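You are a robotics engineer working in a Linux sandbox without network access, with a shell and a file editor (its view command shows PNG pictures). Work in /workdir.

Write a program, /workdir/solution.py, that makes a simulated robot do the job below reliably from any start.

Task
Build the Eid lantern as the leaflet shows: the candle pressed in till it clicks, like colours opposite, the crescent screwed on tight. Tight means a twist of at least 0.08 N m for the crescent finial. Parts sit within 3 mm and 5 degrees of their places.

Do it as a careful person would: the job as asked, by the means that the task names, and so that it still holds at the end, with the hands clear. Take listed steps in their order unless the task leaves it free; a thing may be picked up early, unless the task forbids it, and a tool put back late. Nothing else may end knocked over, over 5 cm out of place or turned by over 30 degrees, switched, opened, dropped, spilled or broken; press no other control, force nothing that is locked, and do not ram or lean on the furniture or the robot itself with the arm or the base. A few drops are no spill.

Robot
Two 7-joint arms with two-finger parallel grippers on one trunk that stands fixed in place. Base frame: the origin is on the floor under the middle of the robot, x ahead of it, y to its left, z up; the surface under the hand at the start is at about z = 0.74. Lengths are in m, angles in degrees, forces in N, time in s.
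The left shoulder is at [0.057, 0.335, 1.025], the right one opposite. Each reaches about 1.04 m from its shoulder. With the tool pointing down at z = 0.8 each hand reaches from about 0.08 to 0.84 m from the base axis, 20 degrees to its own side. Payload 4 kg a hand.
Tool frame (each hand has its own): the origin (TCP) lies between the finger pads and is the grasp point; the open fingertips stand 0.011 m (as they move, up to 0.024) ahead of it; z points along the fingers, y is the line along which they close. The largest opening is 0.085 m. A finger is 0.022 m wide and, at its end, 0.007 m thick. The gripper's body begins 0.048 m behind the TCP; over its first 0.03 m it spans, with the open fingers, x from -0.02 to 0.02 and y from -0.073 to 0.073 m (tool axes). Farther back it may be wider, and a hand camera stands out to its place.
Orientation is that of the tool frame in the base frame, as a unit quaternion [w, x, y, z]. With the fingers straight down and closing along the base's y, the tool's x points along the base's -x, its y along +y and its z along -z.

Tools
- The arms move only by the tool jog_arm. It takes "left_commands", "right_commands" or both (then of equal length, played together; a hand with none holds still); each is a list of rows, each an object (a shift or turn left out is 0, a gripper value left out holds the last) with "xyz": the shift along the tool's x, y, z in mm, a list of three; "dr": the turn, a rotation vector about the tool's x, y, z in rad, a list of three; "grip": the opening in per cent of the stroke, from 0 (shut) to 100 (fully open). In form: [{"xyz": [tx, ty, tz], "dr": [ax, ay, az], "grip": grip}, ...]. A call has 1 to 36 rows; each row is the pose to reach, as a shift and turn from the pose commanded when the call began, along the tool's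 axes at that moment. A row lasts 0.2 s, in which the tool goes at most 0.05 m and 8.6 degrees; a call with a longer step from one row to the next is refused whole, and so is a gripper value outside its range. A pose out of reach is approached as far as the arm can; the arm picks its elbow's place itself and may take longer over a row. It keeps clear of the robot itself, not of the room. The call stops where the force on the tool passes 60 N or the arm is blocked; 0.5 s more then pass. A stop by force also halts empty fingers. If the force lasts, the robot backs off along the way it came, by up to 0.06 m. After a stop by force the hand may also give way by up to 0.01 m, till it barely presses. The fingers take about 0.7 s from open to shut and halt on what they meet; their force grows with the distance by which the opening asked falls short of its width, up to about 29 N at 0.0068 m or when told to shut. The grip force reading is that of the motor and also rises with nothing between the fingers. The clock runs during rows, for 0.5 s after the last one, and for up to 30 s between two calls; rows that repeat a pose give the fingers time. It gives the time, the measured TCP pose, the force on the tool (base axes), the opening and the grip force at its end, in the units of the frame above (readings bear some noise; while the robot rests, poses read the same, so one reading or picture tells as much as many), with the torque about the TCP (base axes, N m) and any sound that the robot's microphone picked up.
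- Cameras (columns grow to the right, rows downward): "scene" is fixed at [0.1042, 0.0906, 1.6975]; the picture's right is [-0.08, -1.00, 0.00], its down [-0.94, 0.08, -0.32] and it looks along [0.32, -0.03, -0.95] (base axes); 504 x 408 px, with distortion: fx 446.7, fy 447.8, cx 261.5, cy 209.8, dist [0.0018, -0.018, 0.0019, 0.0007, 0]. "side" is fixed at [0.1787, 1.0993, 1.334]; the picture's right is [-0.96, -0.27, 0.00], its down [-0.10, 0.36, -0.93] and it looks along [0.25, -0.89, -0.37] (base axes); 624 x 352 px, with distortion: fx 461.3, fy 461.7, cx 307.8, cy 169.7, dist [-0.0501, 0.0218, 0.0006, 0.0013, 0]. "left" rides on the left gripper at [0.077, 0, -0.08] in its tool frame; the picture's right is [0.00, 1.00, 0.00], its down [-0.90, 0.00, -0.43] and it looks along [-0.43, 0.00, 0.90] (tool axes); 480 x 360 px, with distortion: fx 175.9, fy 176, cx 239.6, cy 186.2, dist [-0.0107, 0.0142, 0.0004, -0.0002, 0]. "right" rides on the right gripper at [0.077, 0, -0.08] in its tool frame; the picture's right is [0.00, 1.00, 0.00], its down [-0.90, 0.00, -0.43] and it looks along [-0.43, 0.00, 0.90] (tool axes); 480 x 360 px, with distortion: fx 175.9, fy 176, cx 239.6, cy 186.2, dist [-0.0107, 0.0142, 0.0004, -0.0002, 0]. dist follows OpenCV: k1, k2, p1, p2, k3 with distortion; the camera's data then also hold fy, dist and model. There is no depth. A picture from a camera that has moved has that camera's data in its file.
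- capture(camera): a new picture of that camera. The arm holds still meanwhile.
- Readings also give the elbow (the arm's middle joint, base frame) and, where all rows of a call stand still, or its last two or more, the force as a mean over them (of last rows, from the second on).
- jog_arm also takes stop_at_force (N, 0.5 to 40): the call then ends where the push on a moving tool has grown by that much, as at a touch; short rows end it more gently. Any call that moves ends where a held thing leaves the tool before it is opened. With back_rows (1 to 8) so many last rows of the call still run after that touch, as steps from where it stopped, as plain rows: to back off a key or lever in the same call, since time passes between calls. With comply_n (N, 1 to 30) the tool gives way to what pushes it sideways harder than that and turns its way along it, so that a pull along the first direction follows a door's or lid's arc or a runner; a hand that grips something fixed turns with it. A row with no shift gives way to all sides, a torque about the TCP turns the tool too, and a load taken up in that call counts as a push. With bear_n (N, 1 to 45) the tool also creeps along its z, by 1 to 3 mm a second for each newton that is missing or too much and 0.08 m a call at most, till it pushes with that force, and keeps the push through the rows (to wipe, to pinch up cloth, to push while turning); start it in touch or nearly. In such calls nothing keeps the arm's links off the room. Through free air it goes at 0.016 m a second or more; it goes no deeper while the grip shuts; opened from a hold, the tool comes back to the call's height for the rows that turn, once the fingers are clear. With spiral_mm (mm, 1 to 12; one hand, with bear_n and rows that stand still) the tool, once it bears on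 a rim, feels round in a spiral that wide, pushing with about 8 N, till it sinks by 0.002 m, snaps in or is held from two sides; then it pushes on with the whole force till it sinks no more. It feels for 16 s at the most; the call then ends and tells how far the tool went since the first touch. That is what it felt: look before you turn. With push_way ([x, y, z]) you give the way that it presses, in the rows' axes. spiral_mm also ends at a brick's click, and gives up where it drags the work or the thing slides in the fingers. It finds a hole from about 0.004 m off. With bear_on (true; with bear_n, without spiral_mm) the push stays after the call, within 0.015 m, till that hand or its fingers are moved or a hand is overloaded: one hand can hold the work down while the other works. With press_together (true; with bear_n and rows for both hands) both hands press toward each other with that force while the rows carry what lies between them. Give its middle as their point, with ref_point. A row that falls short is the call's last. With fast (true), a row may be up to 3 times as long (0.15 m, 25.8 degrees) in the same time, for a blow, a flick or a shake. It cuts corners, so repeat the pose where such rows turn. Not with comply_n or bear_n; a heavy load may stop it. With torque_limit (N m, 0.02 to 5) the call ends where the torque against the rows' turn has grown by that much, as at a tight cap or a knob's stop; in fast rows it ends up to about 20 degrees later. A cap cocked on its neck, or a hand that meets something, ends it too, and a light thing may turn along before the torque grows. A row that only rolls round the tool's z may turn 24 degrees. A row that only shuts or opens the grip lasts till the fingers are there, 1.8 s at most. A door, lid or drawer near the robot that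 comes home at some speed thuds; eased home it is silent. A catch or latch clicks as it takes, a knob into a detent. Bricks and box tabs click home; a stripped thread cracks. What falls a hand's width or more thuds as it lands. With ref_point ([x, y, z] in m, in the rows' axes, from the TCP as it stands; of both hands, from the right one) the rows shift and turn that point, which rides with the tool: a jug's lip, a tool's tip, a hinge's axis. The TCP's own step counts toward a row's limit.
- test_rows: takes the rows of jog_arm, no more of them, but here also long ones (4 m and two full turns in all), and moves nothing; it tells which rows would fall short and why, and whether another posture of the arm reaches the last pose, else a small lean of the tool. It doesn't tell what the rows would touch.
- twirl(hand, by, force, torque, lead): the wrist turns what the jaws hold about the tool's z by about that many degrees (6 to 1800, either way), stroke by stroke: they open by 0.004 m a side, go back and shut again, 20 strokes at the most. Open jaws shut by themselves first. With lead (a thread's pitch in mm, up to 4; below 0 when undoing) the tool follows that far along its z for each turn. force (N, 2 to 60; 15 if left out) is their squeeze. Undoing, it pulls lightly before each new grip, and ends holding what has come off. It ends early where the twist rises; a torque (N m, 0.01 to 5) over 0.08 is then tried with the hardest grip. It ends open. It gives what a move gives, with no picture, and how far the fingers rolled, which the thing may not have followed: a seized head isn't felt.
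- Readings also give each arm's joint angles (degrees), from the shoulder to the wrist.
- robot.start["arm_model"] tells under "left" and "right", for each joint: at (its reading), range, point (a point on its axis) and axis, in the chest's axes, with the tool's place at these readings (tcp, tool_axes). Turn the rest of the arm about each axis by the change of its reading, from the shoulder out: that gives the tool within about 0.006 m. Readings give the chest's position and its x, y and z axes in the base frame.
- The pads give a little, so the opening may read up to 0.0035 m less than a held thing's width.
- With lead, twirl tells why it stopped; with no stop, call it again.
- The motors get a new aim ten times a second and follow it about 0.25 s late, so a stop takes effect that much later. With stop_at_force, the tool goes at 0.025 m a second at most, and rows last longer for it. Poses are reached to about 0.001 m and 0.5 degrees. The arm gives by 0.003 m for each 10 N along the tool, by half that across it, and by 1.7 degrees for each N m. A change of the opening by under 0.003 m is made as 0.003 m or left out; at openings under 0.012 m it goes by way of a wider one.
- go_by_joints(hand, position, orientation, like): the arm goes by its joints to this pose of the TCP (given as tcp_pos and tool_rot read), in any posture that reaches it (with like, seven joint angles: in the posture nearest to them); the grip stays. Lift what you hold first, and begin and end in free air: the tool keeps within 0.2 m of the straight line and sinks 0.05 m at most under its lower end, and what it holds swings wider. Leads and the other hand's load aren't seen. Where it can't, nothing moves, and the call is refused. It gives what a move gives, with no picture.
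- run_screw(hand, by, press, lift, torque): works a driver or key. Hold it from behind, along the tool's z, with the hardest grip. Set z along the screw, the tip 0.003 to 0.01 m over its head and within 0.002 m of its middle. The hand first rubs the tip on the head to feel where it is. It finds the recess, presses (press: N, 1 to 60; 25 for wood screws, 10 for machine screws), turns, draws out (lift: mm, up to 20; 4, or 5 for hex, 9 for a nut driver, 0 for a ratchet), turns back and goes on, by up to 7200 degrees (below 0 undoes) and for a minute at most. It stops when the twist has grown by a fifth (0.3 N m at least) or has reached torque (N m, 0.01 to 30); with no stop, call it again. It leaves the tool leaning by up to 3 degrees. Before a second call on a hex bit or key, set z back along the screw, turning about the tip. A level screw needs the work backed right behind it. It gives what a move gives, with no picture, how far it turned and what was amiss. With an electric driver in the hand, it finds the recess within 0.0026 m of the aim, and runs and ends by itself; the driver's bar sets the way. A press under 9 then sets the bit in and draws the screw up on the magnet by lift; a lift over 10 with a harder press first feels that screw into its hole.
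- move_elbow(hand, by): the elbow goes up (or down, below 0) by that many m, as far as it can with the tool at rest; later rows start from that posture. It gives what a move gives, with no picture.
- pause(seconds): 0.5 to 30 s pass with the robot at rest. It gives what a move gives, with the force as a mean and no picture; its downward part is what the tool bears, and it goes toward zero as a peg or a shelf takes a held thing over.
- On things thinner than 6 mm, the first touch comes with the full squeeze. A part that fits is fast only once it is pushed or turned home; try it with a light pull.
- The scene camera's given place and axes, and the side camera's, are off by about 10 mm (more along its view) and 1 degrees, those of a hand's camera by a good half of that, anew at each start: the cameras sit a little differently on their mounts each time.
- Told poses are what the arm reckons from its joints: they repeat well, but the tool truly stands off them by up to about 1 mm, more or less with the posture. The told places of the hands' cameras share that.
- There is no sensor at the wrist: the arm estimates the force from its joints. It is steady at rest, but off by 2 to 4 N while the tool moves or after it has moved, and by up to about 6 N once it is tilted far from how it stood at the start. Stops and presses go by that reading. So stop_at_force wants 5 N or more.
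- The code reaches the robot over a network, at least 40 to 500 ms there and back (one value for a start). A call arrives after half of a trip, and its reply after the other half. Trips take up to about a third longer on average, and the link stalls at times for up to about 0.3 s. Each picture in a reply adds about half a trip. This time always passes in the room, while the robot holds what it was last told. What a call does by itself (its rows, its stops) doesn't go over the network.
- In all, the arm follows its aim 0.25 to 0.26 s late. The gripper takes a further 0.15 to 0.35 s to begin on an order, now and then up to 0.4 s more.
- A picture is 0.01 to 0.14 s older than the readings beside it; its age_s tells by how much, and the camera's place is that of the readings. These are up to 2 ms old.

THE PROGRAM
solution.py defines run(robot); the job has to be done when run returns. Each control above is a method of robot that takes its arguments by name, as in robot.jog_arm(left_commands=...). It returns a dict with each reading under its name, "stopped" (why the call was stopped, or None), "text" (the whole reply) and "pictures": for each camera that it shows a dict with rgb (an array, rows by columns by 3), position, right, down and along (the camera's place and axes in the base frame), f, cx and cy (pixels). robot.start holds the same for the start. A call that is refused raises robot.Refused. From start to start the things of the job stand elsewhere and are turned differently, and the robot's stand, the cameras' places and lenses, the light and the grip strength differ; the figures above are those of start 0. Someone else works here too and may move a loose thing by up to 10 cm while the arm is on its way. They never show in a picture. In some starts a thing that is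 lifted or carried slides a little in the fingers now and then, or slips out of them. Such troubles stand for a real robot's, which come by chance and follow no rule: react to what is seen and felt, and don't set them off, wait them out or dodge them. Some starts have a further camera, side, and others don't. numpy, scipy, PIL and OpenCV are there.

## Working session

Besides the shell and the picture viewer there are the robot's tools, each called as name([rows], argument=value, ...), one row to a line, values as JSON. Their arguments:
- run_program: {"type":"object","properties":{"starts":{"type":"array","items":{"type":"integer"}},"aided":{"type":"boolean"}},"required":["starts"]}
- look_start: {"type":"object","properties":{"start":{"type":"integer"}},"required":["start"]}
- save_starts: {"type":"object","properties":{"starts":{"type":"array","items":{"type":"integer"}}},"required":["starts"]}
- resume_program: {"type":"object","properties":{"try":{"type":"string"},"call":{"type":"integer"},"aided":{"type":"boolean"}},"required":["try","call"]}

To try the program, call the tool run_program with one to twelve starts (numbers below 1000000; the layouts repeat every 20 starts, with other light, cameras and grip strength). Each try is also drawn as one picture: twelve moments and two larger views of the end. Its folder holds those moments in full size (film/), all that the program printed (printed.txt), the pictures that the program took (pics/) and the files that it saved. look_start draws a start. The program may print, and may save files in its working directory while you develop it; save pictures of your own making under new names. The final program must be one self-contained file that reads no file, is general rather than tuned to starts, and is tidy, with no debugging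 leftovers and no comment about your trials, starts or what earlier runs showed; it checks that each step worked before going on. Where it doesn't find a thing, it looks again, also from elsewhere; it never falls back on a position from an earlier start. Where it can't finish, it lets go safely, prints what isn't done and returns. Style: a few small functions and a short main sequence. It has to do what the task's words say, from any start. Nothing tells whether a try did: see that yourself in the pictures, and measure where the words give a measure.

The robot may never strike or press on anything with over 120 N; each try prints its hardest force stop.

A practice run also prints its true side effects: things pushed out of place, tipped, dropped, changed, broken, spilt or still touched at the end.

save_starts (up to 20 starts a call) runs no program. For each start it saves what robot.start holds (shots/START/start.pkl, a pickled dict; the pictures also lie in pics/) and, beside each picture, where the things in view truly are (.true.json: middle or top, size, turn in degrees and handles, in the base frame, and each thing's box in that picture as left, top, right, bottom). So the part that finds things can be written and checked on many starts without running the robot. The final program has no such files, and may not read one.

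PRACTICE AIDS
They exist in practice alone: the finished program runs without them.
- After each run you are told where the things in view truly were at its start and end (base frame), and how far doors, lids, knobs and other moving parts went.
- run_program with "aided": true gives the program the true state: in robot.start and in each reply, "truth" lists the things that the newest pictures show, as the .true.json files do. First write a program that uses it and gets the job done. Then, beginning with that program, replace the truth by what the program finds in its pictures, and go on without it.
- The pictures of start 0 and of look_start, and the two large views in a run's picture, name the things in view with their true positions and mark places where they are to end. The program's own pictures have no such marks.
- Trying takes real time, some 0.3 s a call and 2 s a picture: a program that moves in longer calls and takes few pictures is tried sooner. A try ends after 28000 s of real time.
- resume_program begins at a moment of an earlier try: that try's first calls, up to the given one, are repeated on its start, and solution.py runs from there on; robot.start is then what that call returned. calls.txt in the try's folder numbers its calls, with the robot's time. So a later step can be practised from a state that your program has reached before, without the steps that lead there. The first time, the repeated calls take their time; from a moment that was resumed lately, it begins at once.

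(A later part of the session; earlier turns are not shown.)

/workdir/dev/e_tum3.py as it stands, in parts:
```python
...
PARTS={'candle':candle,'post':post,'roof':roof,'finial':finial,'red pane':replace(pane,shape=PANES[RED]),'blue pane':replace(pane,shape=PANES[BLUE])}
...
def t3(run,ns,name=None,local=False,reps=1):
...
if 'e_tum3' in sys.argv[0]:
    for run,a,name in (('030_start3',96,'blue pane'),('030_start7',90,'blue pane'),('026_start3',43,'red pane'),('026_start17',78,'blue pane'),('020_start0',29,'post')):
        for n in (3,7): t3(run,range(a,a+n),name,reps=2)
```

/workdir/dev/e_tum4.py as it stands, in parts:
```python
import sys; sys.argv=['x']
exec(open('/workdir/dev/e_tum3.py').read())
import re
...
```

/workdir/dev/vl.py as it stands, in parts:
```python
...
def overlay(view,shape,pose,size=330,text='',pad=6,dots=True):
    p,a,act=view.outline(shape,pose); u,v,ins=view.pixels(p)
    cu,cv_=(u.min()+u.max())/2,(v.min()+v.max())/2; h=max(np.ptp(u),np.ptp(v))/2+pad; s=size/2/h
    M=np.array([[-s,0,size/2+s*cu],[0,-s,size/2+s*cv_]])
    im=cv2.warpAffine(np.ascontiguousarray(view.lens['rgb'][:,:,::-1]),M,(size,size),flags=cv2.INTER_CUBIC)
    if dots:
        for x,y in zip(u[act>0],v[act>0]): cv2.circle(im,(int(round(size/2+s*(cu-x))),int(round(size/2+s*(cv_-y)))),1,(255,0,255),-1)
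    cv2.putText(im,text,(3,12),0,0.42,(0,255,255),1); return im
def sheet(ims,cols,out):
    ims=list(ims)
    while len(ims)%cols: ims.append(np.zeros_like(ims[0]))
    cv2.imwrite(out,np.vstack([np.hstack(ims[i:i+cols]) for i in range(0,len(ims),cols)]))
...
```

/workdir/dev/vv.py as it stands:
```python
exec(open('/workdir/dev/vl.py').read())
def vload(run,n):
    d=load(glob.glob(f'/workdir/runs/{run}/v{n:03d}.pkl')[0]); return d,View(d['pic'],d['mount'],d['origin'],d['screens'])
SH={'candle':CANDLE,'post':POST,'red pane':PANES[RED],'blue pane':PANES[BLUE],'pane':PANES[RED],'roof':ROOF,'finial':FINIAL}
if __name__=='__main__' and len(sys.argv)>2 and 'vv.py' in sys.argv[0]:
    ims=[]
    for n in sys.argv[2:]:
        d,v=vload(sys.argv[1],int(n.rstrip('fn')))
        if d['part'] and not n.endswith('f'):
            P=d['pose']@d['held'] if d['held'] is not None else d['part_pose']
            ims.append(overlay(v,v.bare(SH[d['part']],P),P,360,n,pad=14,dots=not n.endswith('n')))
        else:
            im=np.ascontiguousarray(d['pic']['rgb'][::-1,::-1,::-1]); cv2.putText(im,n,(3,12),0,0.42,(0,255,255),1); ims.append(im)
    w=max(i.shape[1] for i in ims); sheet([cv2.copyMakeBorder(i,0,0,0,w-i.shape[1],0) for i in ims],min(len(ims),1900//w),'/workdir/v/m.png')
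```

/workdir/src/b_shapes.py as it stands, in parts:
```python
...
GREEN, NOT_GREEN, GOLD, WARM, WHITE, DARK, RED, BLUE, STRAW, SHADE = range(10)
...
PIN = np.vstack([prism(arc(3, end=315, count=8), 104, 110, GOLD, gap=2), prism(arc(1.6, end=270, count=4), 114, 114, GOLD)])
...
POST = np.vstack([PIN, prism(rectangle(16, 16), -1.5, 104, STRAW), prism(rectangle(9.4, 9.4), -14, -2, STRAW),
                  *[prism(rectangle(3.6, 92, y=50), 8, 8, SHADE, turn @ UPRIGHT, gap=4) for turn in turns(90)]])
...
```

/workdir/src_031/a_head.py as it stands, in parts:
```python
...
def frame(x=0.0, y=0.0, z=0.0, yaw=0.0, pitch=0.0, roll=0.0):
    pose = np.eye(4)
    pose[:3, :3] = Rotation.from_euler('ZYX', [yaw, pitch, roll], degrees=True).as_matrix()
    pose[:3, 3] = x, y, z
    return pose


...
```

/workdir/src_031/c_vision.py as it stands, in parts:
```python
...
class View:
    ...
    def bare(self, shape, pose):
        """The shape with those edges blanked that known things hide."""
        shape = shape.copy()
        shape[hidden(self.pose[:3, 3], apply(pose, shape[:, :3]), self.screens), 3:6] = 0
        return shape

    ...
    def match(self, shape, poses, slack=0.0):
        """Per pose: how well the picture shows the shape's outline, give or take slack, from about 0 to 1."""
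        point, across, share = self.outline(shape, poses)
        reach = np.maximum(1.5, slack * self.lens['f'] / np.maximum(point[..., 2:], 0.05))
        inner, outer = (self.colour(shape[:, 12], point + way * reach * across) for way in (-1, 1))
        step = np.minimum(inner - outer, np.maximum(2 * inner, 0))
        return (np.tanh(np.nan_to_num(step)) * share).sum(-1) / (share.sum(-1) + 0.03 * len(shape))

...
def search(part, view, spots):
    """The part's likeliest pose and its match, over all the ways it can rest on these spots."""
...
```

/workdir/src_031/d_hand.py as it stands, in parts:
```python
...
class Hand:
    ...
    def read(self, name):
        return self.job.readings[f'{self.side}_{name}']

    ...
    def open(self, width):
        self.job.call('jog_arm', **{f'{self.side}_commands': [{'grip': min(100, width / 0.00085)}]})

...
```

```bash
cd /workdir && for n in 33 34; do echo == $n; awk '/DROPPED/{f=1} f' runs/033_start$n/log.txt | grep -v " lower \|base now\|tilted\|tumble \[\|practice\|gripped\|pins\|at grip\|TRY" | cut -c1-150 | head -110; done
```

```text
== 33
 198 #33 DROPPED candle [-51.9 -94.3 910.1 -126.7 61.6 -7.9] 
 205 #34 survey 0 candle 0.753 [-43.3 -64.1 764.8 13.4 0.0 90.0] 
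 217 #36 inspect candle 0.729 [-40.1 -67.3 756.5 58.2 -35.9 16.1]  TRUE [-41.0 -79.0 771.0] y134.0 t40
 217 #36 neighbour red pane 0.339 [5.2 -169.8 746.0 89.8 0.0 0.0] 
 217 #36 neighbour blue pane 0.025 [75.0 -170.0 746.0 90.0 0.0 0.0] 
 230 #38 inspect blue pane 0.534 [76.5 -169.4 746.4 89.9 -0.3 -1.3]  TRUE [75.0 -170.0 797.0] y-90.0 t0
 230 #38 neighbour finial 0.471 [-90.0 60.0 759.0 -65.7 0.0 90.0] 
 238 #38 plan candle left 8.19 0.0376 [-43.9 -82.5 784.1 109.3 -20.6 -15.9] [-4.1 4.1 797.2 135.0 15.0 0.0] 
 253 #40 hold 0.421 [0.1 0.5 -0.5 -0.0 0.0 0.0]  TRUE [1.0 0.0 816.0] y154.0 t2
 261 #40 FITTED candle 
 266 #42 inspect post 0.576 [5.2 205.3 762.0 2.3 0.0 0.0]  TRUE [5.0 205.0 812.0] y-90.0 t0
 266 #42 plan post left 14.5 0.016 [5.2 205.3 853.7 92.3 0.0 0.0] [40.8 -41.5 857.7 89.9 0.0 0.0] 
 279 #43 DROPPED post [2.2 205.4 950.3 91.8 -3.2 0.1] 
 285 #45 inspect post 0.349 [4.9 189.3 769.9 127.6 79.6 -154.4]  TRUE [17.0 137.0 763.0] y90.0 t100
 298 #47 inspect post 0.404 [5.6 184.7 771.2 136.7 78.4 -145.5]  TRUE [17.0 137.0 763.0] y90.0 t100
 298 #47 neighbour post 0.00938 [75.0 205.0 762.0 0.0 0.0 0.0] 
 311 #49 inspect post 0.568 [74.9 205.0 762.0 -0.0 0.0 0.0]  TRUE [75.0 205.0 812.0] y-90.0 t0
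 311 #49 neighbour post 0.0888 [5.0 270.0 762.0 0.0 0.0 0.0] 
 323 #51 inspect post 0.579 [5.1 269.9 762.0 -0.0 0.0 0.0]  TRUE [5.0 270.0 812.0] y-90.0 t0
 323 #51 neighbour post 0 [75.0 270.0 762.0 0.0 0.0 0.0] 
 335 #53 inspect post 0.596 [74.5 269.8 762.0 0.0 0.0 0.0]  TRUE [75.0 270.0 812.0] y-90.0 t0
 335 #53 neighbour finial 0.55 [-90.0 60.0 759.0 -65.7 0.0 90.0] 
 335 #53 plan post left 13.3 0.016 [16.4 143.5 783.4 101.6 -9.5 6.6] [-87.4 68.1 991.4 90.0 45.0 0.0] 
 352 #55 held out 0.523 [0.8 0.0 0.3 0.0 0.2 0.0]  TRUE [-88.0 48.0 985.0] y-90.0 t45
 352 #55 plan post right 13.9 0.016 [-89.2 17.7 1013.3 179.7 0.2 -45.0] [40.8 -41.5 857.7 -90.1 0.0 0.0] 
 374 #57 hold 0.706 [0.2 0.0 0.5 0.0 0.0 0.0]  TRUE [41.0 -44.0 854.0] y0.0 t0
 382 #57 FITTED post 
 392 #59 inspect post 0.576 [75.1 205.4 762.0 0.1 0.0 0.0]  TRUE [75.0 205.0 812.0] y-90.0 t0
 392 #59 neighbour post 0.44 [5.1 269.9 762.0 -0.0 0.0 0.0] 
 392 #59 neighbour post 0.484 [74.5 269.8 762.0 0.0 0.0 0.0] 
 392 #59 plan post left 15 0.016 [75.1 205.4 853.7 90.1 0.0 0.0] [-40.6 -41.2 857.7 90.0 0.0 0.0] 
 408 #60 DROPPED post [22.7 98.4 950.0 89.8 -2.1 -0.8] 
 413 #61 survey 0 post 0.316 [49.6 -3.4 771.5 179.9 0.0 100.0] 
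 422 #62 survey 1 post 0.349 [57.3 -7.3 754.1 -170.5 -0.4 80.0] 
 431 #63 survey 2 post 0.515 [35.2 80.3 754.0 5.5 0.0 90.0] 
 444 #65 inspect post 0.328 [31.7 91.1 761.3 5.5 0.3 89.2]  TRUE [32.0 36.0 774.0] y-147.0 t90
 444 #65 neighbour finial 0.579 [-90.0 60.0 759.0 -65.7 0.0 90.0] 
 444 #65 plan post left 0.135 0.016 [33.7 71.5 780.7 95.5 0.8 0.3] [-87.4 82.2 977.2 90.0 45.0 -0.0] 
 459 #66 MISS the post has moved 
 464 #68 inspect post 0.332 [30.7 87.7 761.1 5.7 8.8 90.1]  TRUE [32.0 36.0 774.0] y-147.0 t90
 464 #68 neighbour finial 0.42 [-90.0 60.0 759.0 -65.7 0.0 90.0] 
 477 #70 inspect finial 0.668 [-88.8 58.1 759.0 -63.6 0.0 90.0]  TRUE [-106.0 50.0 759.0] y-64.0 t90
 487 #70 shove right [1.0 0.0 0.0] 0.08 [3.7 35.9 791.3 -90.0 0.0 0.0] 
 500 #70 shoved [0.6 -0.1 0.2 -0.1 0.4 -0.1] [-3.6 0.8 -0.5] 
 512 #72 inspect post 0.528 [84.3 82.4 754.0 -0.4 0.0 90.0]  TRUE [84.0 36.0 754.0] y-53.0 t90
 525 #74 inspect post 0.488 [84.1 85.1 754.0 -0.4 0.0 90.0]  TRUE [84.0 36.0 754.0] y-53.0 t90
 525 #74 shove left [-0.5 -0.9 0.0] 0.02 [117.3 91.2 771.3 -120.0 0.0 0.0] 
 544 #74 shoved [-0.0 -0.6 -0.3 -0.5 0.3 0.3] [-0.3 0.1 1.8] 
 550 #76 inspect post 0.496 [72.7 83.3 754.0 5.7 0.0 90.0]  TRUE [78.0 35.0 754.0] y11.0 t90
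 550 #76 shove left [-0.2 1.0 0.0] 0.02 [96.5 -32.4 773.6 -140.0 -20.0 0.0] 
 570 #76 shoved [0.1 0.3 0.2 0.1 -0.0 -0.2] [-2.6 -1.3 2.2] 
 579 #78 inspect post 0.464 [82.7 106.7 754.2 -9.0 -2.4 90.4]  TRUE [75.0 60.0 754.0] y4.0 t90
 579 #78 plan post left 15 0.016 [78.8 86.9 773.3 81.0 -0.4 -2.4] [-87.4 82.2 977.2 90.0 45.0 -0.0] 
 597 #80 held out 0.568 [0.5 -1.3 -0.2 0.0 0.0 -1.9]  TRUE [-87.0 48.0 985.0] y89.0 t45
 597 #80 plan post right 11.2 0.016 [-88.0 18.7 1014.4 -179.7 0.3 -43.3] [-40.6 -41.2 857.7 -90.0 0.0 0.0] 
 621 #82 hold 0.685 [0.0 -0.1 1.0 -0.0 0.0 0.0]  TRUE [-41.0 -42.0 855.0] y180.0 t0
 629 #82 FITTED post 
 637 #84 inspect post 0.582 [4.7 270.7 762.0 -0.1 0.0 0.0]  TRUE [5.0 270.0 812.0] y-90.0 t0
 637 #84 neighbour post 0.408 [74.5 269.8 762.0 0.0 0.0 0.0] 
 637 #84 plan post left 15 0.016 [4.7 270.7 853.7 179.9 0.0 0.0] [41.6 40.3 857.7 89.9 0.0 0.0] 
 658 #85 DROPPED post [5.1 270.9 950.1 179.9 -2.4 -2.6] 
 667 #87 inspect post 0.547 [26.2 261.9 770.3 49.0 -0.1 91.3]  TRUE [75.0 270.0 812.0] y-90.0 t0
 677 #89 inspect post 0.486 [24.9 262.8 770.0 48.9 0.0 90.0]  TRUE [75.0 270.0 812.0] y-90.0 t0
 677 #89 neighbour post 0.588 [74.5 269.8 762.0 0.0 0.0 0.0] 
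 686 #89 plan post right 1.41 0.016 [88.9 206.9 789.2 -41.1 0.0 0.0] [-167.5 -230.3 773.2 -120.0 0.0 0.0] 
 701 #91 hold 0.518 [0.1 4.0 0.0 0.0 0.0 0.0]  TRUE [-150.0 -199.0 790.0] y150.0 t86
 715 #93 inspect post 0.508 [-125.0 -156.9 754.0 -30.2 0.0 90.0]  TRUE [-150.0 -199.0 754.0] y150.0 t90
 715 #93 plan post right 2.51 0.016 [-145.1 -191.5 773.2 -120.2 0.0 0.0] [-87.0 18.5 992.1 90.0 -45.0 0.0] 
 734 #95 held out 0.487 [0.1 0.0 -1.8 -0.0 0.0 0.2]  TRUE [-86.0 38.0 983.0] y0.0 t45
 734 #95 plan post left 12.1 0.016 [-85.6 69.1 1012.6 179.7 0.0 45.5] [41.6 40.3 857.7 89.9 0.0 0.0] 
 762 #97 hold 0.679 [0.0 -0.1 -4.5 -0.0 0.0 0.0]  TRUE [42.0 42.0 850.0] y-90.0 t0
 770 #97 FITTED post 
 775 #99 inspect post 0.605 [75.0 270.1 762.0 0.0 0.0 0.0]  TRUE [75.0 270.0 812.0] y-90.0 t0
 775 #99 plan post left 15 0.016 [75.0 270.1 853.7 90.0 0.0 0.0] [-40.4 40.5 857.7 90.0 0.0 0.0] 
 792 #100 DROPPED post [39.8 202.0 949.8 90.1 0.2 1.7] 
 796 #101 survey 0 post 0.172 [-82.4 292.3 770.0 -39.9 0.0 90.0] 
 805 #102 survey 1 post 0.477 [103.0 282.1 754.0 -41.9 0.0 90.0] 
 816 #103 survey 2 post 0.406 [-120.8 203.6 771.5 155.8 0.0 100.0] 
 816 #103 survey tumble 0.406 [-120.8 203.6 771.5 155.8 0.0 100.0] 
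 834 #105 inspect post 0.317 [38.9 201.4 782.8 2.6 -0.4 -0.2]  TRUE [38.0 201.0 826.0] y-89.0 t0
 846 #107 inspect post 0.517 [38.4 201.7 774.9 -91.4 0.2 0.0]  TRUE [38.0 201.0 826.0] y-89.0 t0
 846 #107 plan post left 15 0.016 [38.4 201.3 866.6 88.6 -0.2 -0.0] [-40.4 40.5 857.7 90.0 0.0 0.0] 
 861 #109 hold 0.676 [0.0 -0.2 0.5 0.0 0.0 0.0]  TRUE [-41.0 40.0 857.0] y-91.0 t1
 870 #109 FITTED post 
== 34
 132 #22 DROPPED candle [-47.7 -43.2 909.5 -122.8 53.6 -0.0] 
 139 #23 survey 0 candle 0.836 [-61.7 -129.3 746.0 0.7 0.0 0.0] 
 151 #25 inspect candle 0.825 [-60.2 -128.7 746.0 0.7 0.0 0.0]  TRUE [-60.0 -128.0 764.0] y109.0 t0
 151 #25 neighbour red pane 0.183 [5.0 -170.0 746.0 90.0 0.0 0.0] 
 164 #27 inspect red pane 0.666 [5.4 -170.5 746.0 89.2 0.0 0.0]  TRUE [5.0 -170.0 797.0] y-90.0 t0
 164 #27 neighbour blue pane 0 [75.0 -170.0 746.0 90.0 0.0 0.0] 
 173 #29 inspect blue pane 0.467 [74.4 -170.3 746.0 90.0 0.0 0.0]  TRUE [75.0 -170.0 797.0] y-90.0 t0
 173 #29 neighbour finial 0.516 [-56.9 -298.3 759.0 156.1 -0.0 90.0] 
 173 #29 plan candle right 15 0.0376 [-65.1 -131.7 777.2 -149.3 15.0 0.0] [-2.9 -5.0 797.2 -120.0 15.0 0.0] 
 190 #31 hold 0.769 [-0.0 0.3 -1.5 0.0 0.0 -0.0]  TRUE [0.0 1.0 816.0] y139.0 t1
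 198 #31 FITTED candle 
 208 #33 inspect post 0.486 [4.6 203.7 762.0 -0.0 0.0 0.0]  TRUE [5.0 205.0 812.0] y-90.0 t0
 208 #33 plan post left 15 0.016 [4.6 203.7 853.7 90.0 0.0 0.0] [41.4 -41.4 857.7 89.9 0.0 0.0] 
 221 #34 DROPPED post [20.8 128.7 950.9 89.7 -4.1 4.2] 
 225 #35 survey 0 post 0.253 [40.8 -43.7 771.9 174.1 -0.0 100.0] 
 236 #36 survey 1 post 0.26 [-84.8 76.3 754.2 -107.0 0.2 80.0] 
 248 #37 survey 2 post 0.389 [48.6 137.0 754.0 60.1 0.0 90.0] 
 248 #37 survey tumble 0.389 [48.6 137.0 754.0 60.1 0.0 90.0] 
 267 #38 survey 3 post 0.339 [45.9 137.0 754.0 60.8 0.0 90.0] 
 278 #39 survey 4 post 0.425 [47.2 136.0 754.0 61.0 0.0 90.0] 
 278 #39 survey tumble 0.425 [47.2 136.0 754.0 61.0 0.0 90.0] 
 304 #40 survey 5 post 0.366 [36.8 117.4 772.1 73.2 -0.2 100.0] 
 330 #41 survey 6 post 0.18 [51.2 -49.1 754.0 -179.9 0.0 90.0] 
 330 #41 survey tumble 0.245 [46.8 54.8 763.3 1.8 -45.2 84.1] 
 355 #42 survey 7 post 0.464 [46.0 139.4 754.0 60.0 0.0 90.0] 
 384 #44 inspect post 0.527 [47.4 136.6 754.0 60.7 0.0 90.0]  TRUE [90.0 113.0 754.0] y131.0 t90
 384 #44 neighbour post 0.345 [75.0 205.0 762.0 0.0 0.0 0.0] 
 384 #44 plan post left 15 0.016 [82.3 117.0 773.2 150.7 0.0 0.0] [-136.9 17.9 991.7 89.9 45.0 -0.0] 
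 402 #46 held out 0.434 [0.1 0.9 0.4 0.0 0.0 1.1]  TRUE [-138.0 -3.0 986.0] y-90.0 t45
 402 #46 plan post right 14.2 0.016 [-137.3 -32.6 1015.1 -179.9 0.2 -45.7] [41.4 -41.4 857.7 -90.1 0.0 0.0] 
 424 #48 hold 0.686 [0.0 0.5 -1.5 -0.0 0.0 0.0]  TRUE [41.0 -39.0 856.0] y0.0 t0
 432 #48 FITTED post 
 442 #50 inspect post 0.457 [74.5 203.7 762.0 -0.1 0.0 0.0]  TRUE [75.0 205.0 812.0] y-90.0 t0
 442 #50 plan post left 15 0.016 [74.5 203.7 853.7 89.9 0.0 0.0] [-41.4 -41.7 857.7 90.0 0.0 0.0] 
 453 #52 hold 0.685 [0.2 -0.0 0.5 0.0 0.0 0.0]  TRUE [-42.0 -42.0 855.0] y-90.0 t0
 461 #52 FITTED post 
 468 #54 inspect post 0.491 [5.2 269.7 762.0 -2.4 0.0 0.0]  TRUE [5.0 270.0 812.0] y-90.0 t0
 468 #54 plan post left 15 0.016 [5.2 269.7 853.7 177.6 0.0 0.0] [40.3 41.3 857.7 89.9 0.0 0.0] 
 481 #55 DROPPED post [31.9 116.0 949.9 119.0 1.1 0.0] 
 486 #56 survey 0 post 0.183 [99.0 111.6 754.3 -7.0 -0.2 80.0] 
 494 #57 survey 1 post 0.23 [86.6 123.8 770.0 1.4 0.0 90.0] 
 507 #58 survey 2 post 0.446 [84.2 115.0 771.6 8.1 -0.4 100.0] 
 507 #58 survey tumble 0.446 [84.2 115.0 771.6 8.1 -0.4 100.0] 
 525 #59 survey 3 post 0.467 [97.8 115.4 771.8 0.6 -0.1 100.0] 
 540 #61 inspect post 0.466 [95.8 117.9 754.0 1.7 0.0 90.0]  TRUE [97.0 70.0 754.0] y19.0 t90
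 540 #61 plan post left 15 0.016 [96.4 97.9 773.2 91.7 0.0 0.0] [-136.9 32.0 977.5 89.9 45.0 -0.0] 
 559 #63 held out 0.509 [0.2 0.8 -0.3 0.0 0.0 3.1]  TRUE [-138.0 -4.0 981.0] y-90.0 t48
 559 #63 plan post right 15 0.016 [-137.5 -35.5 1009.9 -179.9 0.1 -48.5] [40.3 41.3 857.7 -90.1 0.0 0.0] 
 570 #64 MISS the post has moved 
 580 #65 hold 0.412 [1.1 -19.5 -0.0 0.0 0.0 0.0]  TRUE [97.0 70.0 801.0] y-89.0 t73
 594 #67 inspect post 0.472 [95.2 117.4 754.0 1.7 0.0 90.0]  TRUE [96.0 69.0 754.0] y-112.0 t90
 594 #67 plan post left 15 0.016 [95.7 97.4 773.2 91.7 0.0 0.0] [-136.9 32.0 977.5 89.9 45.0 -0.0] 
 615 #69 held out 0.511 [0.0 1.5 0.2 0.0 0.0 4.0]  TRUE [-139.0 -5.0 981.0] y-90.0 t49
 615 #69 plan post right 15 0.016 [-138.2 -35.9 1009.9 179.7 0.4 -49.2] [40.3 41.3 857.7 -90.1 0.0 0.0] 
 625 #70 MISS the post has moved 
 635 #71 hold 0.437 [1.2 -15.5 -0.0 0.0 0.0 -0.0]  TRUE [96.0 69.0 800.0] y-89.0 t74
 647 #73 inspect post 0.445 [93.9 113.6 754.0 2.0 0.0 90.0]  TRUE [95.0 67.0 754.0] y108.0 t90
 647 #73 plan post left 15 0.016 [94.6 93.6 773.2 92.0 0.0 0.0] [-136.9 32.0 977.5 89.9 45.0 -0.0] 
 664 #75 held out 0.494 [0.2 0.5 -3.2 0.0 0.0 -0.3]  TRUE [-137.0 -2.0 981.0] y-90.0 t45
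 664 #75 plan post right 12.5 0.016 [-136.6 -30.7 1012.6 -179.7 0.1 -44.9] [40.3 41.3 857.7 -90.1 0.0 0.0] 
 674 #76 MISS the post has moved 
 683 #77 hold 0.548 [0.3 4.0 0.0 -0.0 0.0 -0.0]  TRUE [96.0 68.0 800.0] y-88.0 t75
 694 #79 inspect post 0.487 [93.2 115.3 754.0 2.0 0.0 90.0]  TRUE [95.0 68.0 754.0] y-111.0 t90
 694 #79 plan post left 15 0.016 [93.9 95.3 773.2 92.0 0.0 0.0] [-136.9 32.0 977.5 89.9 45.0 -0.0] 
 713 #81 held out 0.513 [0.2 0.9 -0.0 0.0 0.0 -0.3]  TRUE [-138.0 -4.0 983.0] y-90.0 t46
 713 #81 plan post right 13.4 0.016 [-137.3 -32.4 1014.6 -180.0 0.1 -45.2] [40.3 41.3 857.7 -90.1 0.0 0.0] 
 723 #82 MISS the post has moved 
 732 #83 hold 0.452 [1.2 -15.0 -0.0 -0.0 0.0 -0.0]  TRUE [95.0 67.0 802.0] y-89.0 t73
 744 #85 inspect post 0.463 [92.8 114.0 754.0 1.8 0.0 90.0]  TRUE [94.0 65.0 754.0] y-110.0 t90
 744 #85 plan post left 15 0.016 [93.4 94.0 773.2 91.8 0.0 0.0] [-136.9 32.0 977.5 89.9 45.0 -0.0] 
 758 #87 held out 0.508 [0.4 1.3 0.1 0.0 0.0 -0.3]  TRUE [-138.0 -1.0 985.0] y-90.0 t45
 758 #87 plan post right 15 0.016 [-137.5 -29.3 1017.0 180.0 0.2 -44.5] [40.3 41.3 857.7 -90.1 0.0 0.0] 
 769 #88 MISS the post has moved 
 778 #89 hold 0.43 [1.0 -11.5 -0.0 -0.0 0.0 0.0]  TRUE [94.0 64.0 802.0] y-88.0 t74
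 790 #91 inspect post 0.482 [91.7 109.6 754.0 1.5 0.0 90.0]  TRUE [93.0 62.0 754.0] y125.0 t90
 790 #91 plan post left 15 0.016 [92.2 89.6 773.2 91.5 0.0 0.0] [-136.9 32.0 977.5 89.9 45.0 -0.0] 
 805 #93 held out 0.509 [0.4 0.4 -0.3 0.0 0.0 -0.7]  TRUE [-139.0 1.0 984.0] y-90.0 t45
 805 #93 plan post right 11.9 0.016 [-138.1 -27.5 1014.9 179.5 0.0 -44.2] [40.3 41.3 857.7 -90.1 0.0 0.0] 
 815 #94 MISS the post has moved 
 824 #95 hold 0.456 [1.5 -19.5 -0.1 0.0 0.0 -0.0]  TRUE [94.0 63.0 804.0] y-88.0 t73
 837 #97 inspect post 0.45 [89.5 112.9 754.0 2.1 0.0 90.0]  TRUE [91.0 63.0 754.0] y-10.0 t90
 837 #97 plan post left 15 0.016 [90.3 92.9 773.2 92.1 0.0 0.0] [-136.9 32.0 977.5 89.9 45.0 -0.0] 
 852 #98 short [193.3 51.1 -90.9 1.6 -38.2 -0.1] [-136.9 32.9 976.5 89.9 45.0 -0.0] [12.3 42.1 -16.4 77.4 5.6 58.8 61.2] 
 852 #98 MISS the left arm stopped short (stopped in row 5 (left hand): the held thing left the tool; the commanded pose is now the measured one) 
 857 #100 inspect post 0.469 [83.9 131.3 754.0 4.9 0.0 90.0]  TRUE [88.0 85.0 754.0] y-106.0 t90
 857 #100 plan post left 15 0.016 [85.6 111.3 773.2 94.9 0.0 0.0] [-136.9 32.0 977.5 89.9 45.0 -0.0] 
 872 #102 held out 0.494 [0.2 2.3 -0.8 0.0 0.0 3.2]  TRUE [-139.0 -1.0 980.0] y-90.0 t47
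 872 #102 plan post right 15 0.016 [-138.5 -33.1 1011.4 179.6 -0.2 -48.4] [40.3 41.3 857.7 -90.1 0.0 0.0] 
 883 #103 MISS the post has moved 
 892 #104 hold 0.491 [0.6 4.0 -0.0 0.0 0.0 -0.0]  TRUE [88.0 86.0 799.0] y-86.0 t77
 907 #106 inspect post 0.481 [84.2 132.0 754.0 5.0 0.0 90.0]  TRUE [88.0 84.0 754.0] y111.0 t90
 907 #106 plan post left 15 0.016 [85.9 112.1 773.2 95.0 0.0 0.0] [-136.9 32.0 977.5 89.9 45.0 -0.0] 
 925 #108 held out 0.517 [0.2 1.7 0.2 0.0 0.0 4.5]  TRUE [-136.0 -3.0 983.0] y-90.0 t49
 925 #108 plan post right 15 0.016 [-134.8 -34.9 1012.2 -180.0 -0.2 -49.6] [40.3 41.3 857.7 -90.1 0.0 0.0] 
 935 #109 MISS the post has moved 
 945 #110 hold 0.406 [1.1 -12.5 -0.1 -0.0 0.0 -0.0]  TRUE [88.0 82.0 800.0] y-86.0 t73
 956 #112 inspect post 0.494 [83.7 129.0 754.0 4.7 0.0 90.0]  TRUE [87.0 82.0 754.0] y110.0 t90
 956 #112 plan post left 15 0.016 [85.4 109.0 773.2 94.7 0.0 0.0] [-136.9 32.0 977.5 89.9 45.0 -0.0] 
 971 #114 held out 0.517 [0.2 1.2 -0.1 0.0 0.0 0.3]  TRUE [-138.0 -3.0 983.0] y-90.0 t45
 971 #114 plan post right 13.9 0.016 [-137.3 -31.9 1014.2 -180.0 0.0 -45.3] [40.3 41.3 857.7 -90.1 0.0 0.0] 
 993 #116 hold 0.667 [-0.0 0.3 -1.5 0.0 0.0 0.0]  TRUE [41.0 43.0 856.0] y0.0 t0
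1001 #116 FITTED post 
1010 #118 inspect post 0.467 [75.1 269.5 762.0 -0.0 0.0 0.0]  TRUE [75.0 270.0 812.0] y-90.0 t0
1010 #118 plan post left 15 0.016 [75.1 269.5 853.7 90.0 0.0 0.0] [-41.7 41.2 857.7 90.0 0.0 0.0] 
1023 #119 DROPPED post [-6.7 111.5 949.9 90.2 -1.8 -0.0] 
1028 #120 survey 0 post 0.337 [-26.9 128.0 754.0 1.0 0.0 90.0] 
1036 #121 survey 1 post 0.33 [-33.4 130.7 771.6 4.4 0.3 100.0] 
1045 #122 survey 2 post 0.394 [-27.1 127.4 754.0 -1.1 0.0 90.0] 
1045 #122 survey tumble 0.394 [-27.1 127.4 754.0 -1.1 0.0 90.0] 
1060 #123 survey 3 post 0.27 [-31.1 119.8 754.0 -13.1 0.0 90.0] 
```

```bash
cd /workdir && grep "at grip" runs/033_start34/log.txt | cut -c1-100 | sed -n 4,30p | awk 'NR%2==0'; awk '$1>1060' runs/033_start34/log.txt | grep -v " lower \|base now\|practice\|gripped\|pins\|TRY" | cut -c1-150 | head -70
```

```text
 412 #47 at grip 0.425 [-1.1 -0.0 -0.5 -0.0 -0.1 -0.0] 
 474 #55 at grip 0.412 [-0.5 0.0 0.0 0.7 0.0 0.0] 
 570 #64 at grip 0.355 [-3.0 0.0 -10.9 -0.0 -6.7 -0.0] 
 625 #70 at grip 0.0886 [-2.6 0.0 -8.6 -0.0 -4.7 0.0] 
 674 #76 at grip 0.193 [0.2 0.0 0.0 -18.8 1.7 -0.0] 
 723 #82 at grip 0.229 [-0.4 0.0 -0.0 -16.6 1.4 0.0] 
 769 #88 at grip 0.208 [0.4 0.0 0.0 -21.9 0.4 -0.0] 
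 815 #94 at grip 0.419 [0.0 -3.2 0.0 4.2 0.0 -0.0] 
 868 #101 at grip 0.502 [0.4 0.0 0.8 -0.0 0.0 -0.0] 
 921 #107 at grip 0.52 [0.0 0.0 -0.5 -0.0 0.1 -0.0] 
 967 #113 at grip 0.527 [0.2 0.0 -1.8 0.0 0.1 0.0] 
1017 #119 at grip 0.457 [0.4 0.8 0.0 -1.0 0.0 0.0] 
1067 #124 survey 4 post 0.401 [-27.8 126.6 754.0 -6.6 0.0 90.0] 
1067 #124 survey tumble 0.401 [-27.8 126.6 754.0 -6.6 0.0 90.0] 
1087 #125 survey 5 post 0.291 [-25.8 135.8 754.2 -4.1 0.3 80.0] 
1103 #126 survey 6 post 0.142 [-31.4 62.5 754.4 6.7 0.1 80.0] 
1103 #126 survey tumble 0.364 [-27.4 126.6 755.7 -3.8 -2.8 74.3] 
1127 #127 survey 7 post 0.255 [-44.0 32.6 771.6 171.1 0.5 100.0] 
1143 #128 survey 8 post 0.288 [-27.1 139.9 754.0 -5.9 0.0 80.0] 
1143 #128 survey tumble 0.366 [-27.4 126.1 756.5 -84.9 74.4 9.2] 
1176 #130 tilted 0.255 [-28.2 126.5 757.6 -13.1 13.3 92.1] 
1176 #130 tumble [-0.1 14.2 8.6 15.3 19.5 22.6 20.5] [-28.3 36.3 794.5 0.1 -0.1 -115.0] 
1176 #130 inspect post 0.226 [-28.0 129.7 751.9 -0.2 0.2 65.4]  TRUE [-31.0 81.0 767.0] y90.0 t74
1185 #132 tilted 0.278 [-28.1 126.0 753.9 -0.6 0.4 65.4] 
1185 #132 tumble [9.7 8.1 13.2 6.5 21.8 18.9 17.3] [-21.2 126.2 772.4 165.6 -9.3 -99.8] 
1185 #132 inspect post 0.218 [-28.1 126.0 753.9 -0.6 0.4 65.4]  TRUE [-31.0 81.0 767.0] y90.0 t74
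1193 #133 survey 0 post 0.216 [-204.4 11.7 772.4 74.6 -0.5 100.0] 
1201 #134 survey 1 post 0.241 [-84.6 76.3 754.3 -107.1 0.2 80.0] 
1209 #135 survey 2 post 0.261 [-26.1 154.5 754.0 -1.7 0.0 90.0] 
1209 #135 survey tumble 0.261 [-26.1 154.5 754.0 -1.7 0.0 90.0] 
1224 #136 survey 3 post 0.176 [-169.9 99.5 755.1 76.5 -0.1 80.0] 
1230 #137 survey 4 post 0.309 [-76.9 82.3 771.7 -99.8 -0.4 100.0] 
1230 #137 survey tumble 0.309 [-76.9 82.3 771.7 -99.8 -0.4 100.0] 
1249 #138 survey 5 post 0.245 [-204.4 1.5 770.0 75.5 0.0 90.0] 
1265 #139 survey 6 post 0.138 [-17.3 -44.5 770.0 -169.9 0.0 90.0] 
1265 #139 survey tumble 0.204 [-50.0 47.8 765.7 -179.9 -15.6 -90.1] 
1288 #140 survey 7 post 0.304 [-85.2 79.8 754.4 -7.2 -0.2 80.0] 
1303 #141 survey 8 post 0.217 [-193.7 -1.6 770.0 76.1 0.0 90.0] 
1303 #141 survey tumble 0.217 [-193.7 -1.6 770.0 76.1 0.0 90.0] 
1338 #143 tilted 0.158 [-182.1 99.5 748.1 76.6 6.9 85.2] 
1338 #143 tumble [19.1 13.8 12.9 9.8 9.8 9.9 9.9] [-175.2 103.0 752.8 -176.7 52.9 -72.8] 
1338 #143 inspect post 0.191 [-180.4 102.1 754.0 75.4 0.0 90.0]  TRUE [-31.0 81.0 767.0] y90.0 t74
1348 #144 survey 0 post 0.124 [-208.1 5.7 770.0 80.5 0.0 90.0] 
1363 #145 survey 1 post 0.264 [158.8 -343.2 754.0 -120.2 0.0 90.0] 
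1398 #146 survey 2 post 0.165 [-113.6 -16.0 754.0 165.5 0.0 90.0] 
1398 #146 survey tumble 0.165 [-113.6 -16.0 754.0 165.5 0.0 90.0] 
1416 #147 survey 3 post 0.268 [-26.5 153.3 754.0 -1.3 0.0 90.0] 
1430 #148 survey 4 post 0.581 [100.8 -330.7 766.1 35.6 -0.1 100.0] 
1467 #150 tilted 0.0846 [26.3 -340.6 751.5 89.6 -59.1 90.9] 
1467 #150 tumble [3.0 4.8 2.3 4.5 2.5 9.3 7.9] [88.8 -340.1 772.6 135.8 6.0 4.7] 
1467 #150 inspect post 0.0927 [87.0 -326.3 876.3 136.1 6.1 -175.1]  TRUE [40.0 -40.0 816.0] y0.0 t0
1481 #151 survey 0 post 0.613 [56.1 -408.5 763.5 -155.7 -0.1 100.0] 
1513 #152 survey 1 post 0.317 [117.2 -240.9 748.0 79.0 0.0 90.0] 
1548 #153 survey 2 post 0.311 [-22.5 13.4 754.0 -178.7 0.0 90.0] 
1563 #155 tilted 0.044 [-41.4 -336.0 755.6 90.9 -37.5 87.7] 
1563 #155 tumble [4.2 4.2 2.9 1.5 -1.6 -2.2 -2.2] [32.7 -342.7 819.3 71.9 73.4 -104.9] 
1563 #155 inspect post 0.042 [-40.8 -336.0 754.0 89.9 -0.0 90.0]  TRUE [-42.0 -41.0 816.0] y-90.0 t0
1573 #156 survey 0 post 0.644 [66.5 -424.6 750.1 -155.1 -0.0 80.0] 
1605 #157 survey 1 post 0.313 [-25.7 135.9 754.2 -3.2 0.5 80.0] 
1640 #158 survey 2 post 0.312 [-23.9 15.0 754.0 -178.9 0.0 90.0] 
1655 #160 tilted 0.0213 [-3.5 -330.9 762.5 65.9 -8.8 78.5] 
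1655 #160 tumble [-9.9 -8.6 -7.0 1.9 -3.9 -2.4 -2.7] [-65.9 -339.4 778.1 90.9 -7.3 73.4] 
1655 #160 inspect post 0.0194 [-1.3 -331.1 764.0 60.8 0.0 90.0]  TRUE [-42.0 -41.0 816.0] y-90.0 t0
1665 #161 survey 0 post 0.393 [-26.9 130.0 754.0 1.5 0.0 90.0] 
1697 #162 survey 1 post 0.325 [-25.9 136.5 754.1 -3.1 0.5 80.0] 
1732 #163 survey 2 post 0.292 [-24.1 15.0 754.0 -178.8 0.0 90.0] 
1732 #163 survey tumble 0.386 [-27.2 125.8 757.5 178.4 10.8 -74.2] 
1748 #164 survey 3 post 0.406 [-27.0 127.0 754.0 -0.9 0.0 90.0] 
1764 #165 survey 4 post 0.549 [135.1 -383.0 749.0 -144.8 -0.1 80.0] 
1799 #167 tilted 0.0894 [104.3 -264.9 763.7 -3.8 0.6 79.3] 
1799 #167 tumble [4.2 4.7 -0.7 6.9 2.9 6.2 6.5] [73.7 -298.5 855.2 44.2 -2.1 -179.9] 
1799 #167 inspect post 0.0694 [102.2 -264.6 770.0 0.0 0.0 90.0]  TRUE [40.0 -40.0 816.0] y0.0 t0
1809 #168 survey 0 post 0.386 [-33.8 120.8 770.8 5.8 0.0 100.0] 
1841 #169 survey 1 post 0.315 [-26.1 137.0 754.0 -2.9 0.5 80.0] 
1876 #170 survey 2 post 0.297 [-24.9 38.9 754.0 -179.2 0.0 90.0] 
1876 #170 survey tumble 0.31 [-26.5 128.7 754.9 178.5 15.3 -62.0] 
1894 #171 survey 3 post 0.391 [-27.4 127.0 754.0 -1.1 0.0 90.0] 
1908 #172 survey 4 post 0.45 [92.0 -319.0 767.0 34.9 0.0 100.0] 
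1908 #172 survey tumble 0.45 [92.0 -319.0 767.0 34.9 0.0 100.0] 
1942 #173 survey 5 post 0.403 [-43.7 -271.3 770.8 1.5 -0.4 100.0] 
1981 #174 survey 6 post 0.381 [-61.8 -309.0 754.8 160.3 -0.3 80.0] 
1981 #174 survey tumble 0.427 [-25.2 127.4 752.0 -54.0 67.6 38.8] 
```

```bash
cd /workdir && cat > dev/vp.py <<'EOF'
import sys; a=sys.argv[1:]; sys.argv=['x']
exec(open('/workdir/dev/vv.py').read().split("if __name__")[0])
# vp.py run shape  n:x,y,z,yaw,pitch,roll ...
ims=[]
for s in a[2:]:
    n,p=s.split(':'); d,v=vload(a[0],int(n)); p=list(map(float,p.split(','))); P=frame(*np.array(p[:3])/1000,*p[3:]); sh=SH[a[1]]
    ims.append(overlay(v,v.bare(sh,P),P,380,'%s %.2f %.2f'%(n,v.match(v.bare(sh,P),P),v.match(sh,P)),pad=16))
sheet(ims,4,'/workdir/v/m.png')
EOF
P=-28.1,126,753.9,-0.6,0.4,65.4; python3 dev/vp.py 033_start34 post 129:$P 130:$P 131:$P 132:$P 148:100.8,-330.7,766.1,35.6,0,100 151:56.1,-408.5,763.5,-155.7,0,100 156:66.5,-424.6,750.1,-155.1,0,80 139:-17.3,-44.5,770,-169.9,0,90 && echo ok
```

```text
ok
```

View /workdir/v/m.png

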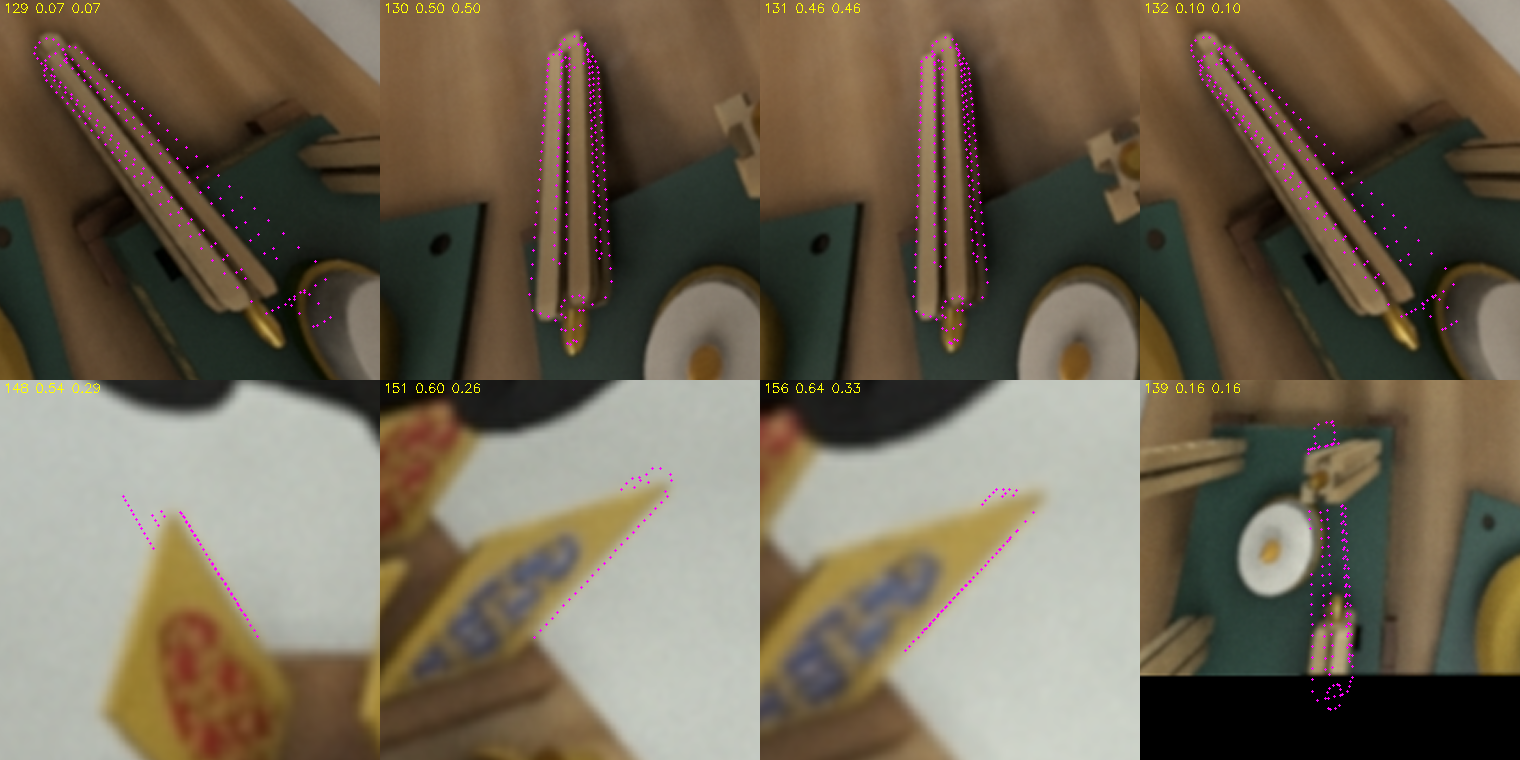

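```bash
cd /workdir && cat > dev/e_post.py <<'EOF'
import sys; a=sys.argv[1:]; sys.argv=['x']
exec(open('/workdir/dev/e_tum3.py').read())
import re
cases=[]
for run in ('033_start33','033_start34','032_start20','020_start0'):
    L=open(f'/workdir/runs/{run}/log.txt').read().split('\n'); seen=set()
    for b in L:
        m=re.search(r'#(\d+) inspect post ([-\d.e]+) \[(.*?)\] +TRUE \[(.*?)\] y\S+ t(\d+)',b)
        if m and int(m.group(5))>20:
            key=tuple(np.round(np.array(m.group(4).split(),float)/15))
            if key not in seen or int(m.group(5)) not in (90,): cases.append((run,int(m.group(1)),m.group(2))); seen.add(key)
if a[0]!='old':
    PARTS['post']=replace(post,telltale=(GOLD,[(0,0,0.108)]),shape=np.vstack([POST]+[PIN]*int(a[0])))
for run,n,s in cases: print('was',s,end=' '); t3(run,[n-1,n],'post',local=True,reps=2)
EOF
(OMP_NUM_THREADS=1 python3 dev/e_post.py 0 > /tmp/k0.txt 2>&1 & OMP_NUM_THREADS=1 python3 dev/e_post.py 2 > /tmp/k1.txt 2>&1; wait); cat /tmp/k0.txt /tmp/k1.txt
```

```text
was 0.349 033_start33 44 2 post t100 0.30 l80 e21 | 0.46 l100 e2 3.2s
was 0.404 033_start33 46 2 post t100 0.46 l99 e1 | 0.48 l100 e0 3.7s
was 0.328 033_start33 64 2 post t90 0.35 l89 e13 | 0.44 l90 e14 3.0s
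was 0.528 033_start33 71 2 post t90 0.55 l90 e3 | 0.55 l90 e3 2.8s
was 0.496 033_start33 75 2 post t90 0.52 l90 e2 | 0.52 l90 e2 2.9s
was 0.464 033_start33 77 2 post t90 0.53 l90 e2 | 0.52 l90 e2 3.1s
was 0.508 033_start33 92 2 post t90 0.54 l90 e2 | 0.54 l90 e2 3.2s
was 0.527 033_start34 43 2 post t90 0.52 l91 e2 | 0.52 l91 e2 3.1s
was 0.466 033_start34 60 2 post t90 0.45 l90 e1 | 0.46 l90 e1 3.7s
was 0.445 033_start34 72 2 post t90 0.43 l90 e2 | 0.43 l90 e2 3.4s
was 0.469 033_start34 99 2 post t90 0.46 l90 e1 | 0.47 l90 e4 3.3s
was 0.226 033_start34 129 2 post t74 0.23 l93 e16 | 0.14 l25 e18 3.5s
was 0.218 033_start34 131 2 post t74 0.13 l137 e32 | 0.44 l74 e2 3.5s
was 0.191 033_start34 142 2 post t74 0.10 l73 e83 | 0.09 l92 e85 3.7s
was 0.0455 was 0.439 032_start20 68 2 post t77 0.47 l103 e9 | 0.24 l102 e27 3.1s
was 0.349 033_start33 44 2 post t100 0.25 l100 e37 | 0.46 l100 e2 3.8s
was 0.404 033_start33 46 2 post t100 0.49 l99 e0 | 0.49 l99 e0 3.5s
was 0.328 033_start33 64 2 post t90 0.25 l159 e84 | 0.23 l151 e68 3.3s
was 0.528 033_start33 71 2 post t90 0.57 l90 e3 | 0.57 l90 e3 2.9s
was 0.496 033_start33 75 2 post t90 0.52 l90 e2 | 0.50 l90 e3 2.8s
was 0.464 033_start33 77 2 post t90 0.54 l90 e2 | 0.54 l90 e2 3.3s
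was 0.508 033_start33 92 2 post t90 0.56 l90 e2 | 0.56 l90 e2 3.2s
was 0.527 033_start34 43 2 post t90 0.55 l90 e1 | 0.55 l90 e2 4.2s
was 0.466 033_start34 60 2 post t90 0.49 l90 e1 | 0.49 l90 e1 4.0s
was 0.445 033_start34 72 2 post t90 0.43 l89 e2 | 0.46 l90 e3 3.3s
was 0.469 033_start34 99 2 post t90 0.48 l90 e3 | 0.49 l90 e3 3.1s
was 0.226 033_start34 129 2 post t74 0.23 l150 e79 | 0.30 l64 e11 3.7s
was 0.218 033_start34 131 2 post t74 0.22 l150 e83 | 0.27 l145 e75 3.6s
was 0.191 033_start34 142 2 post t74 0.10 l98 e81 | 0.12 l82 e88 3.5s
was 0.0455 was 0.439 032_start20 68 2 post t77 0.14 l152 e93 | 0.12 l135 e79 3.2s
```

```bash
cd /workdir && cat > dev/e_map.py <<'EOF'
import sys; a=sys.argv[1:]; sys.argv=['x']
exec(open('/workdir/dev/vv.py').read().split("if __name__")[0])
ims=[]
for s in a:
    run,n=s.split(':'); d,v=vload(run,int(n)); h=360
    ims.append(np.ascontiguousarray(d['pic']['rgb'][::-1,::-1,::-1]))
    for c in (STRAW,GOLD):
        m=v.maps[c*h:(c+1)*h][::-1,::-1]; ims.append(cv2.applyColorMap(np.uint8(np.clip((m+1)/5*255,0,255)),cv2.COLORMAP_TURBO))
sheet(ims,3,'/workdir/v/m.png')
EOF
python3 dev/e_map.py 033_start34:129 033_start33:64 032_start20:68 && echo ok
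```

```text
ok
```

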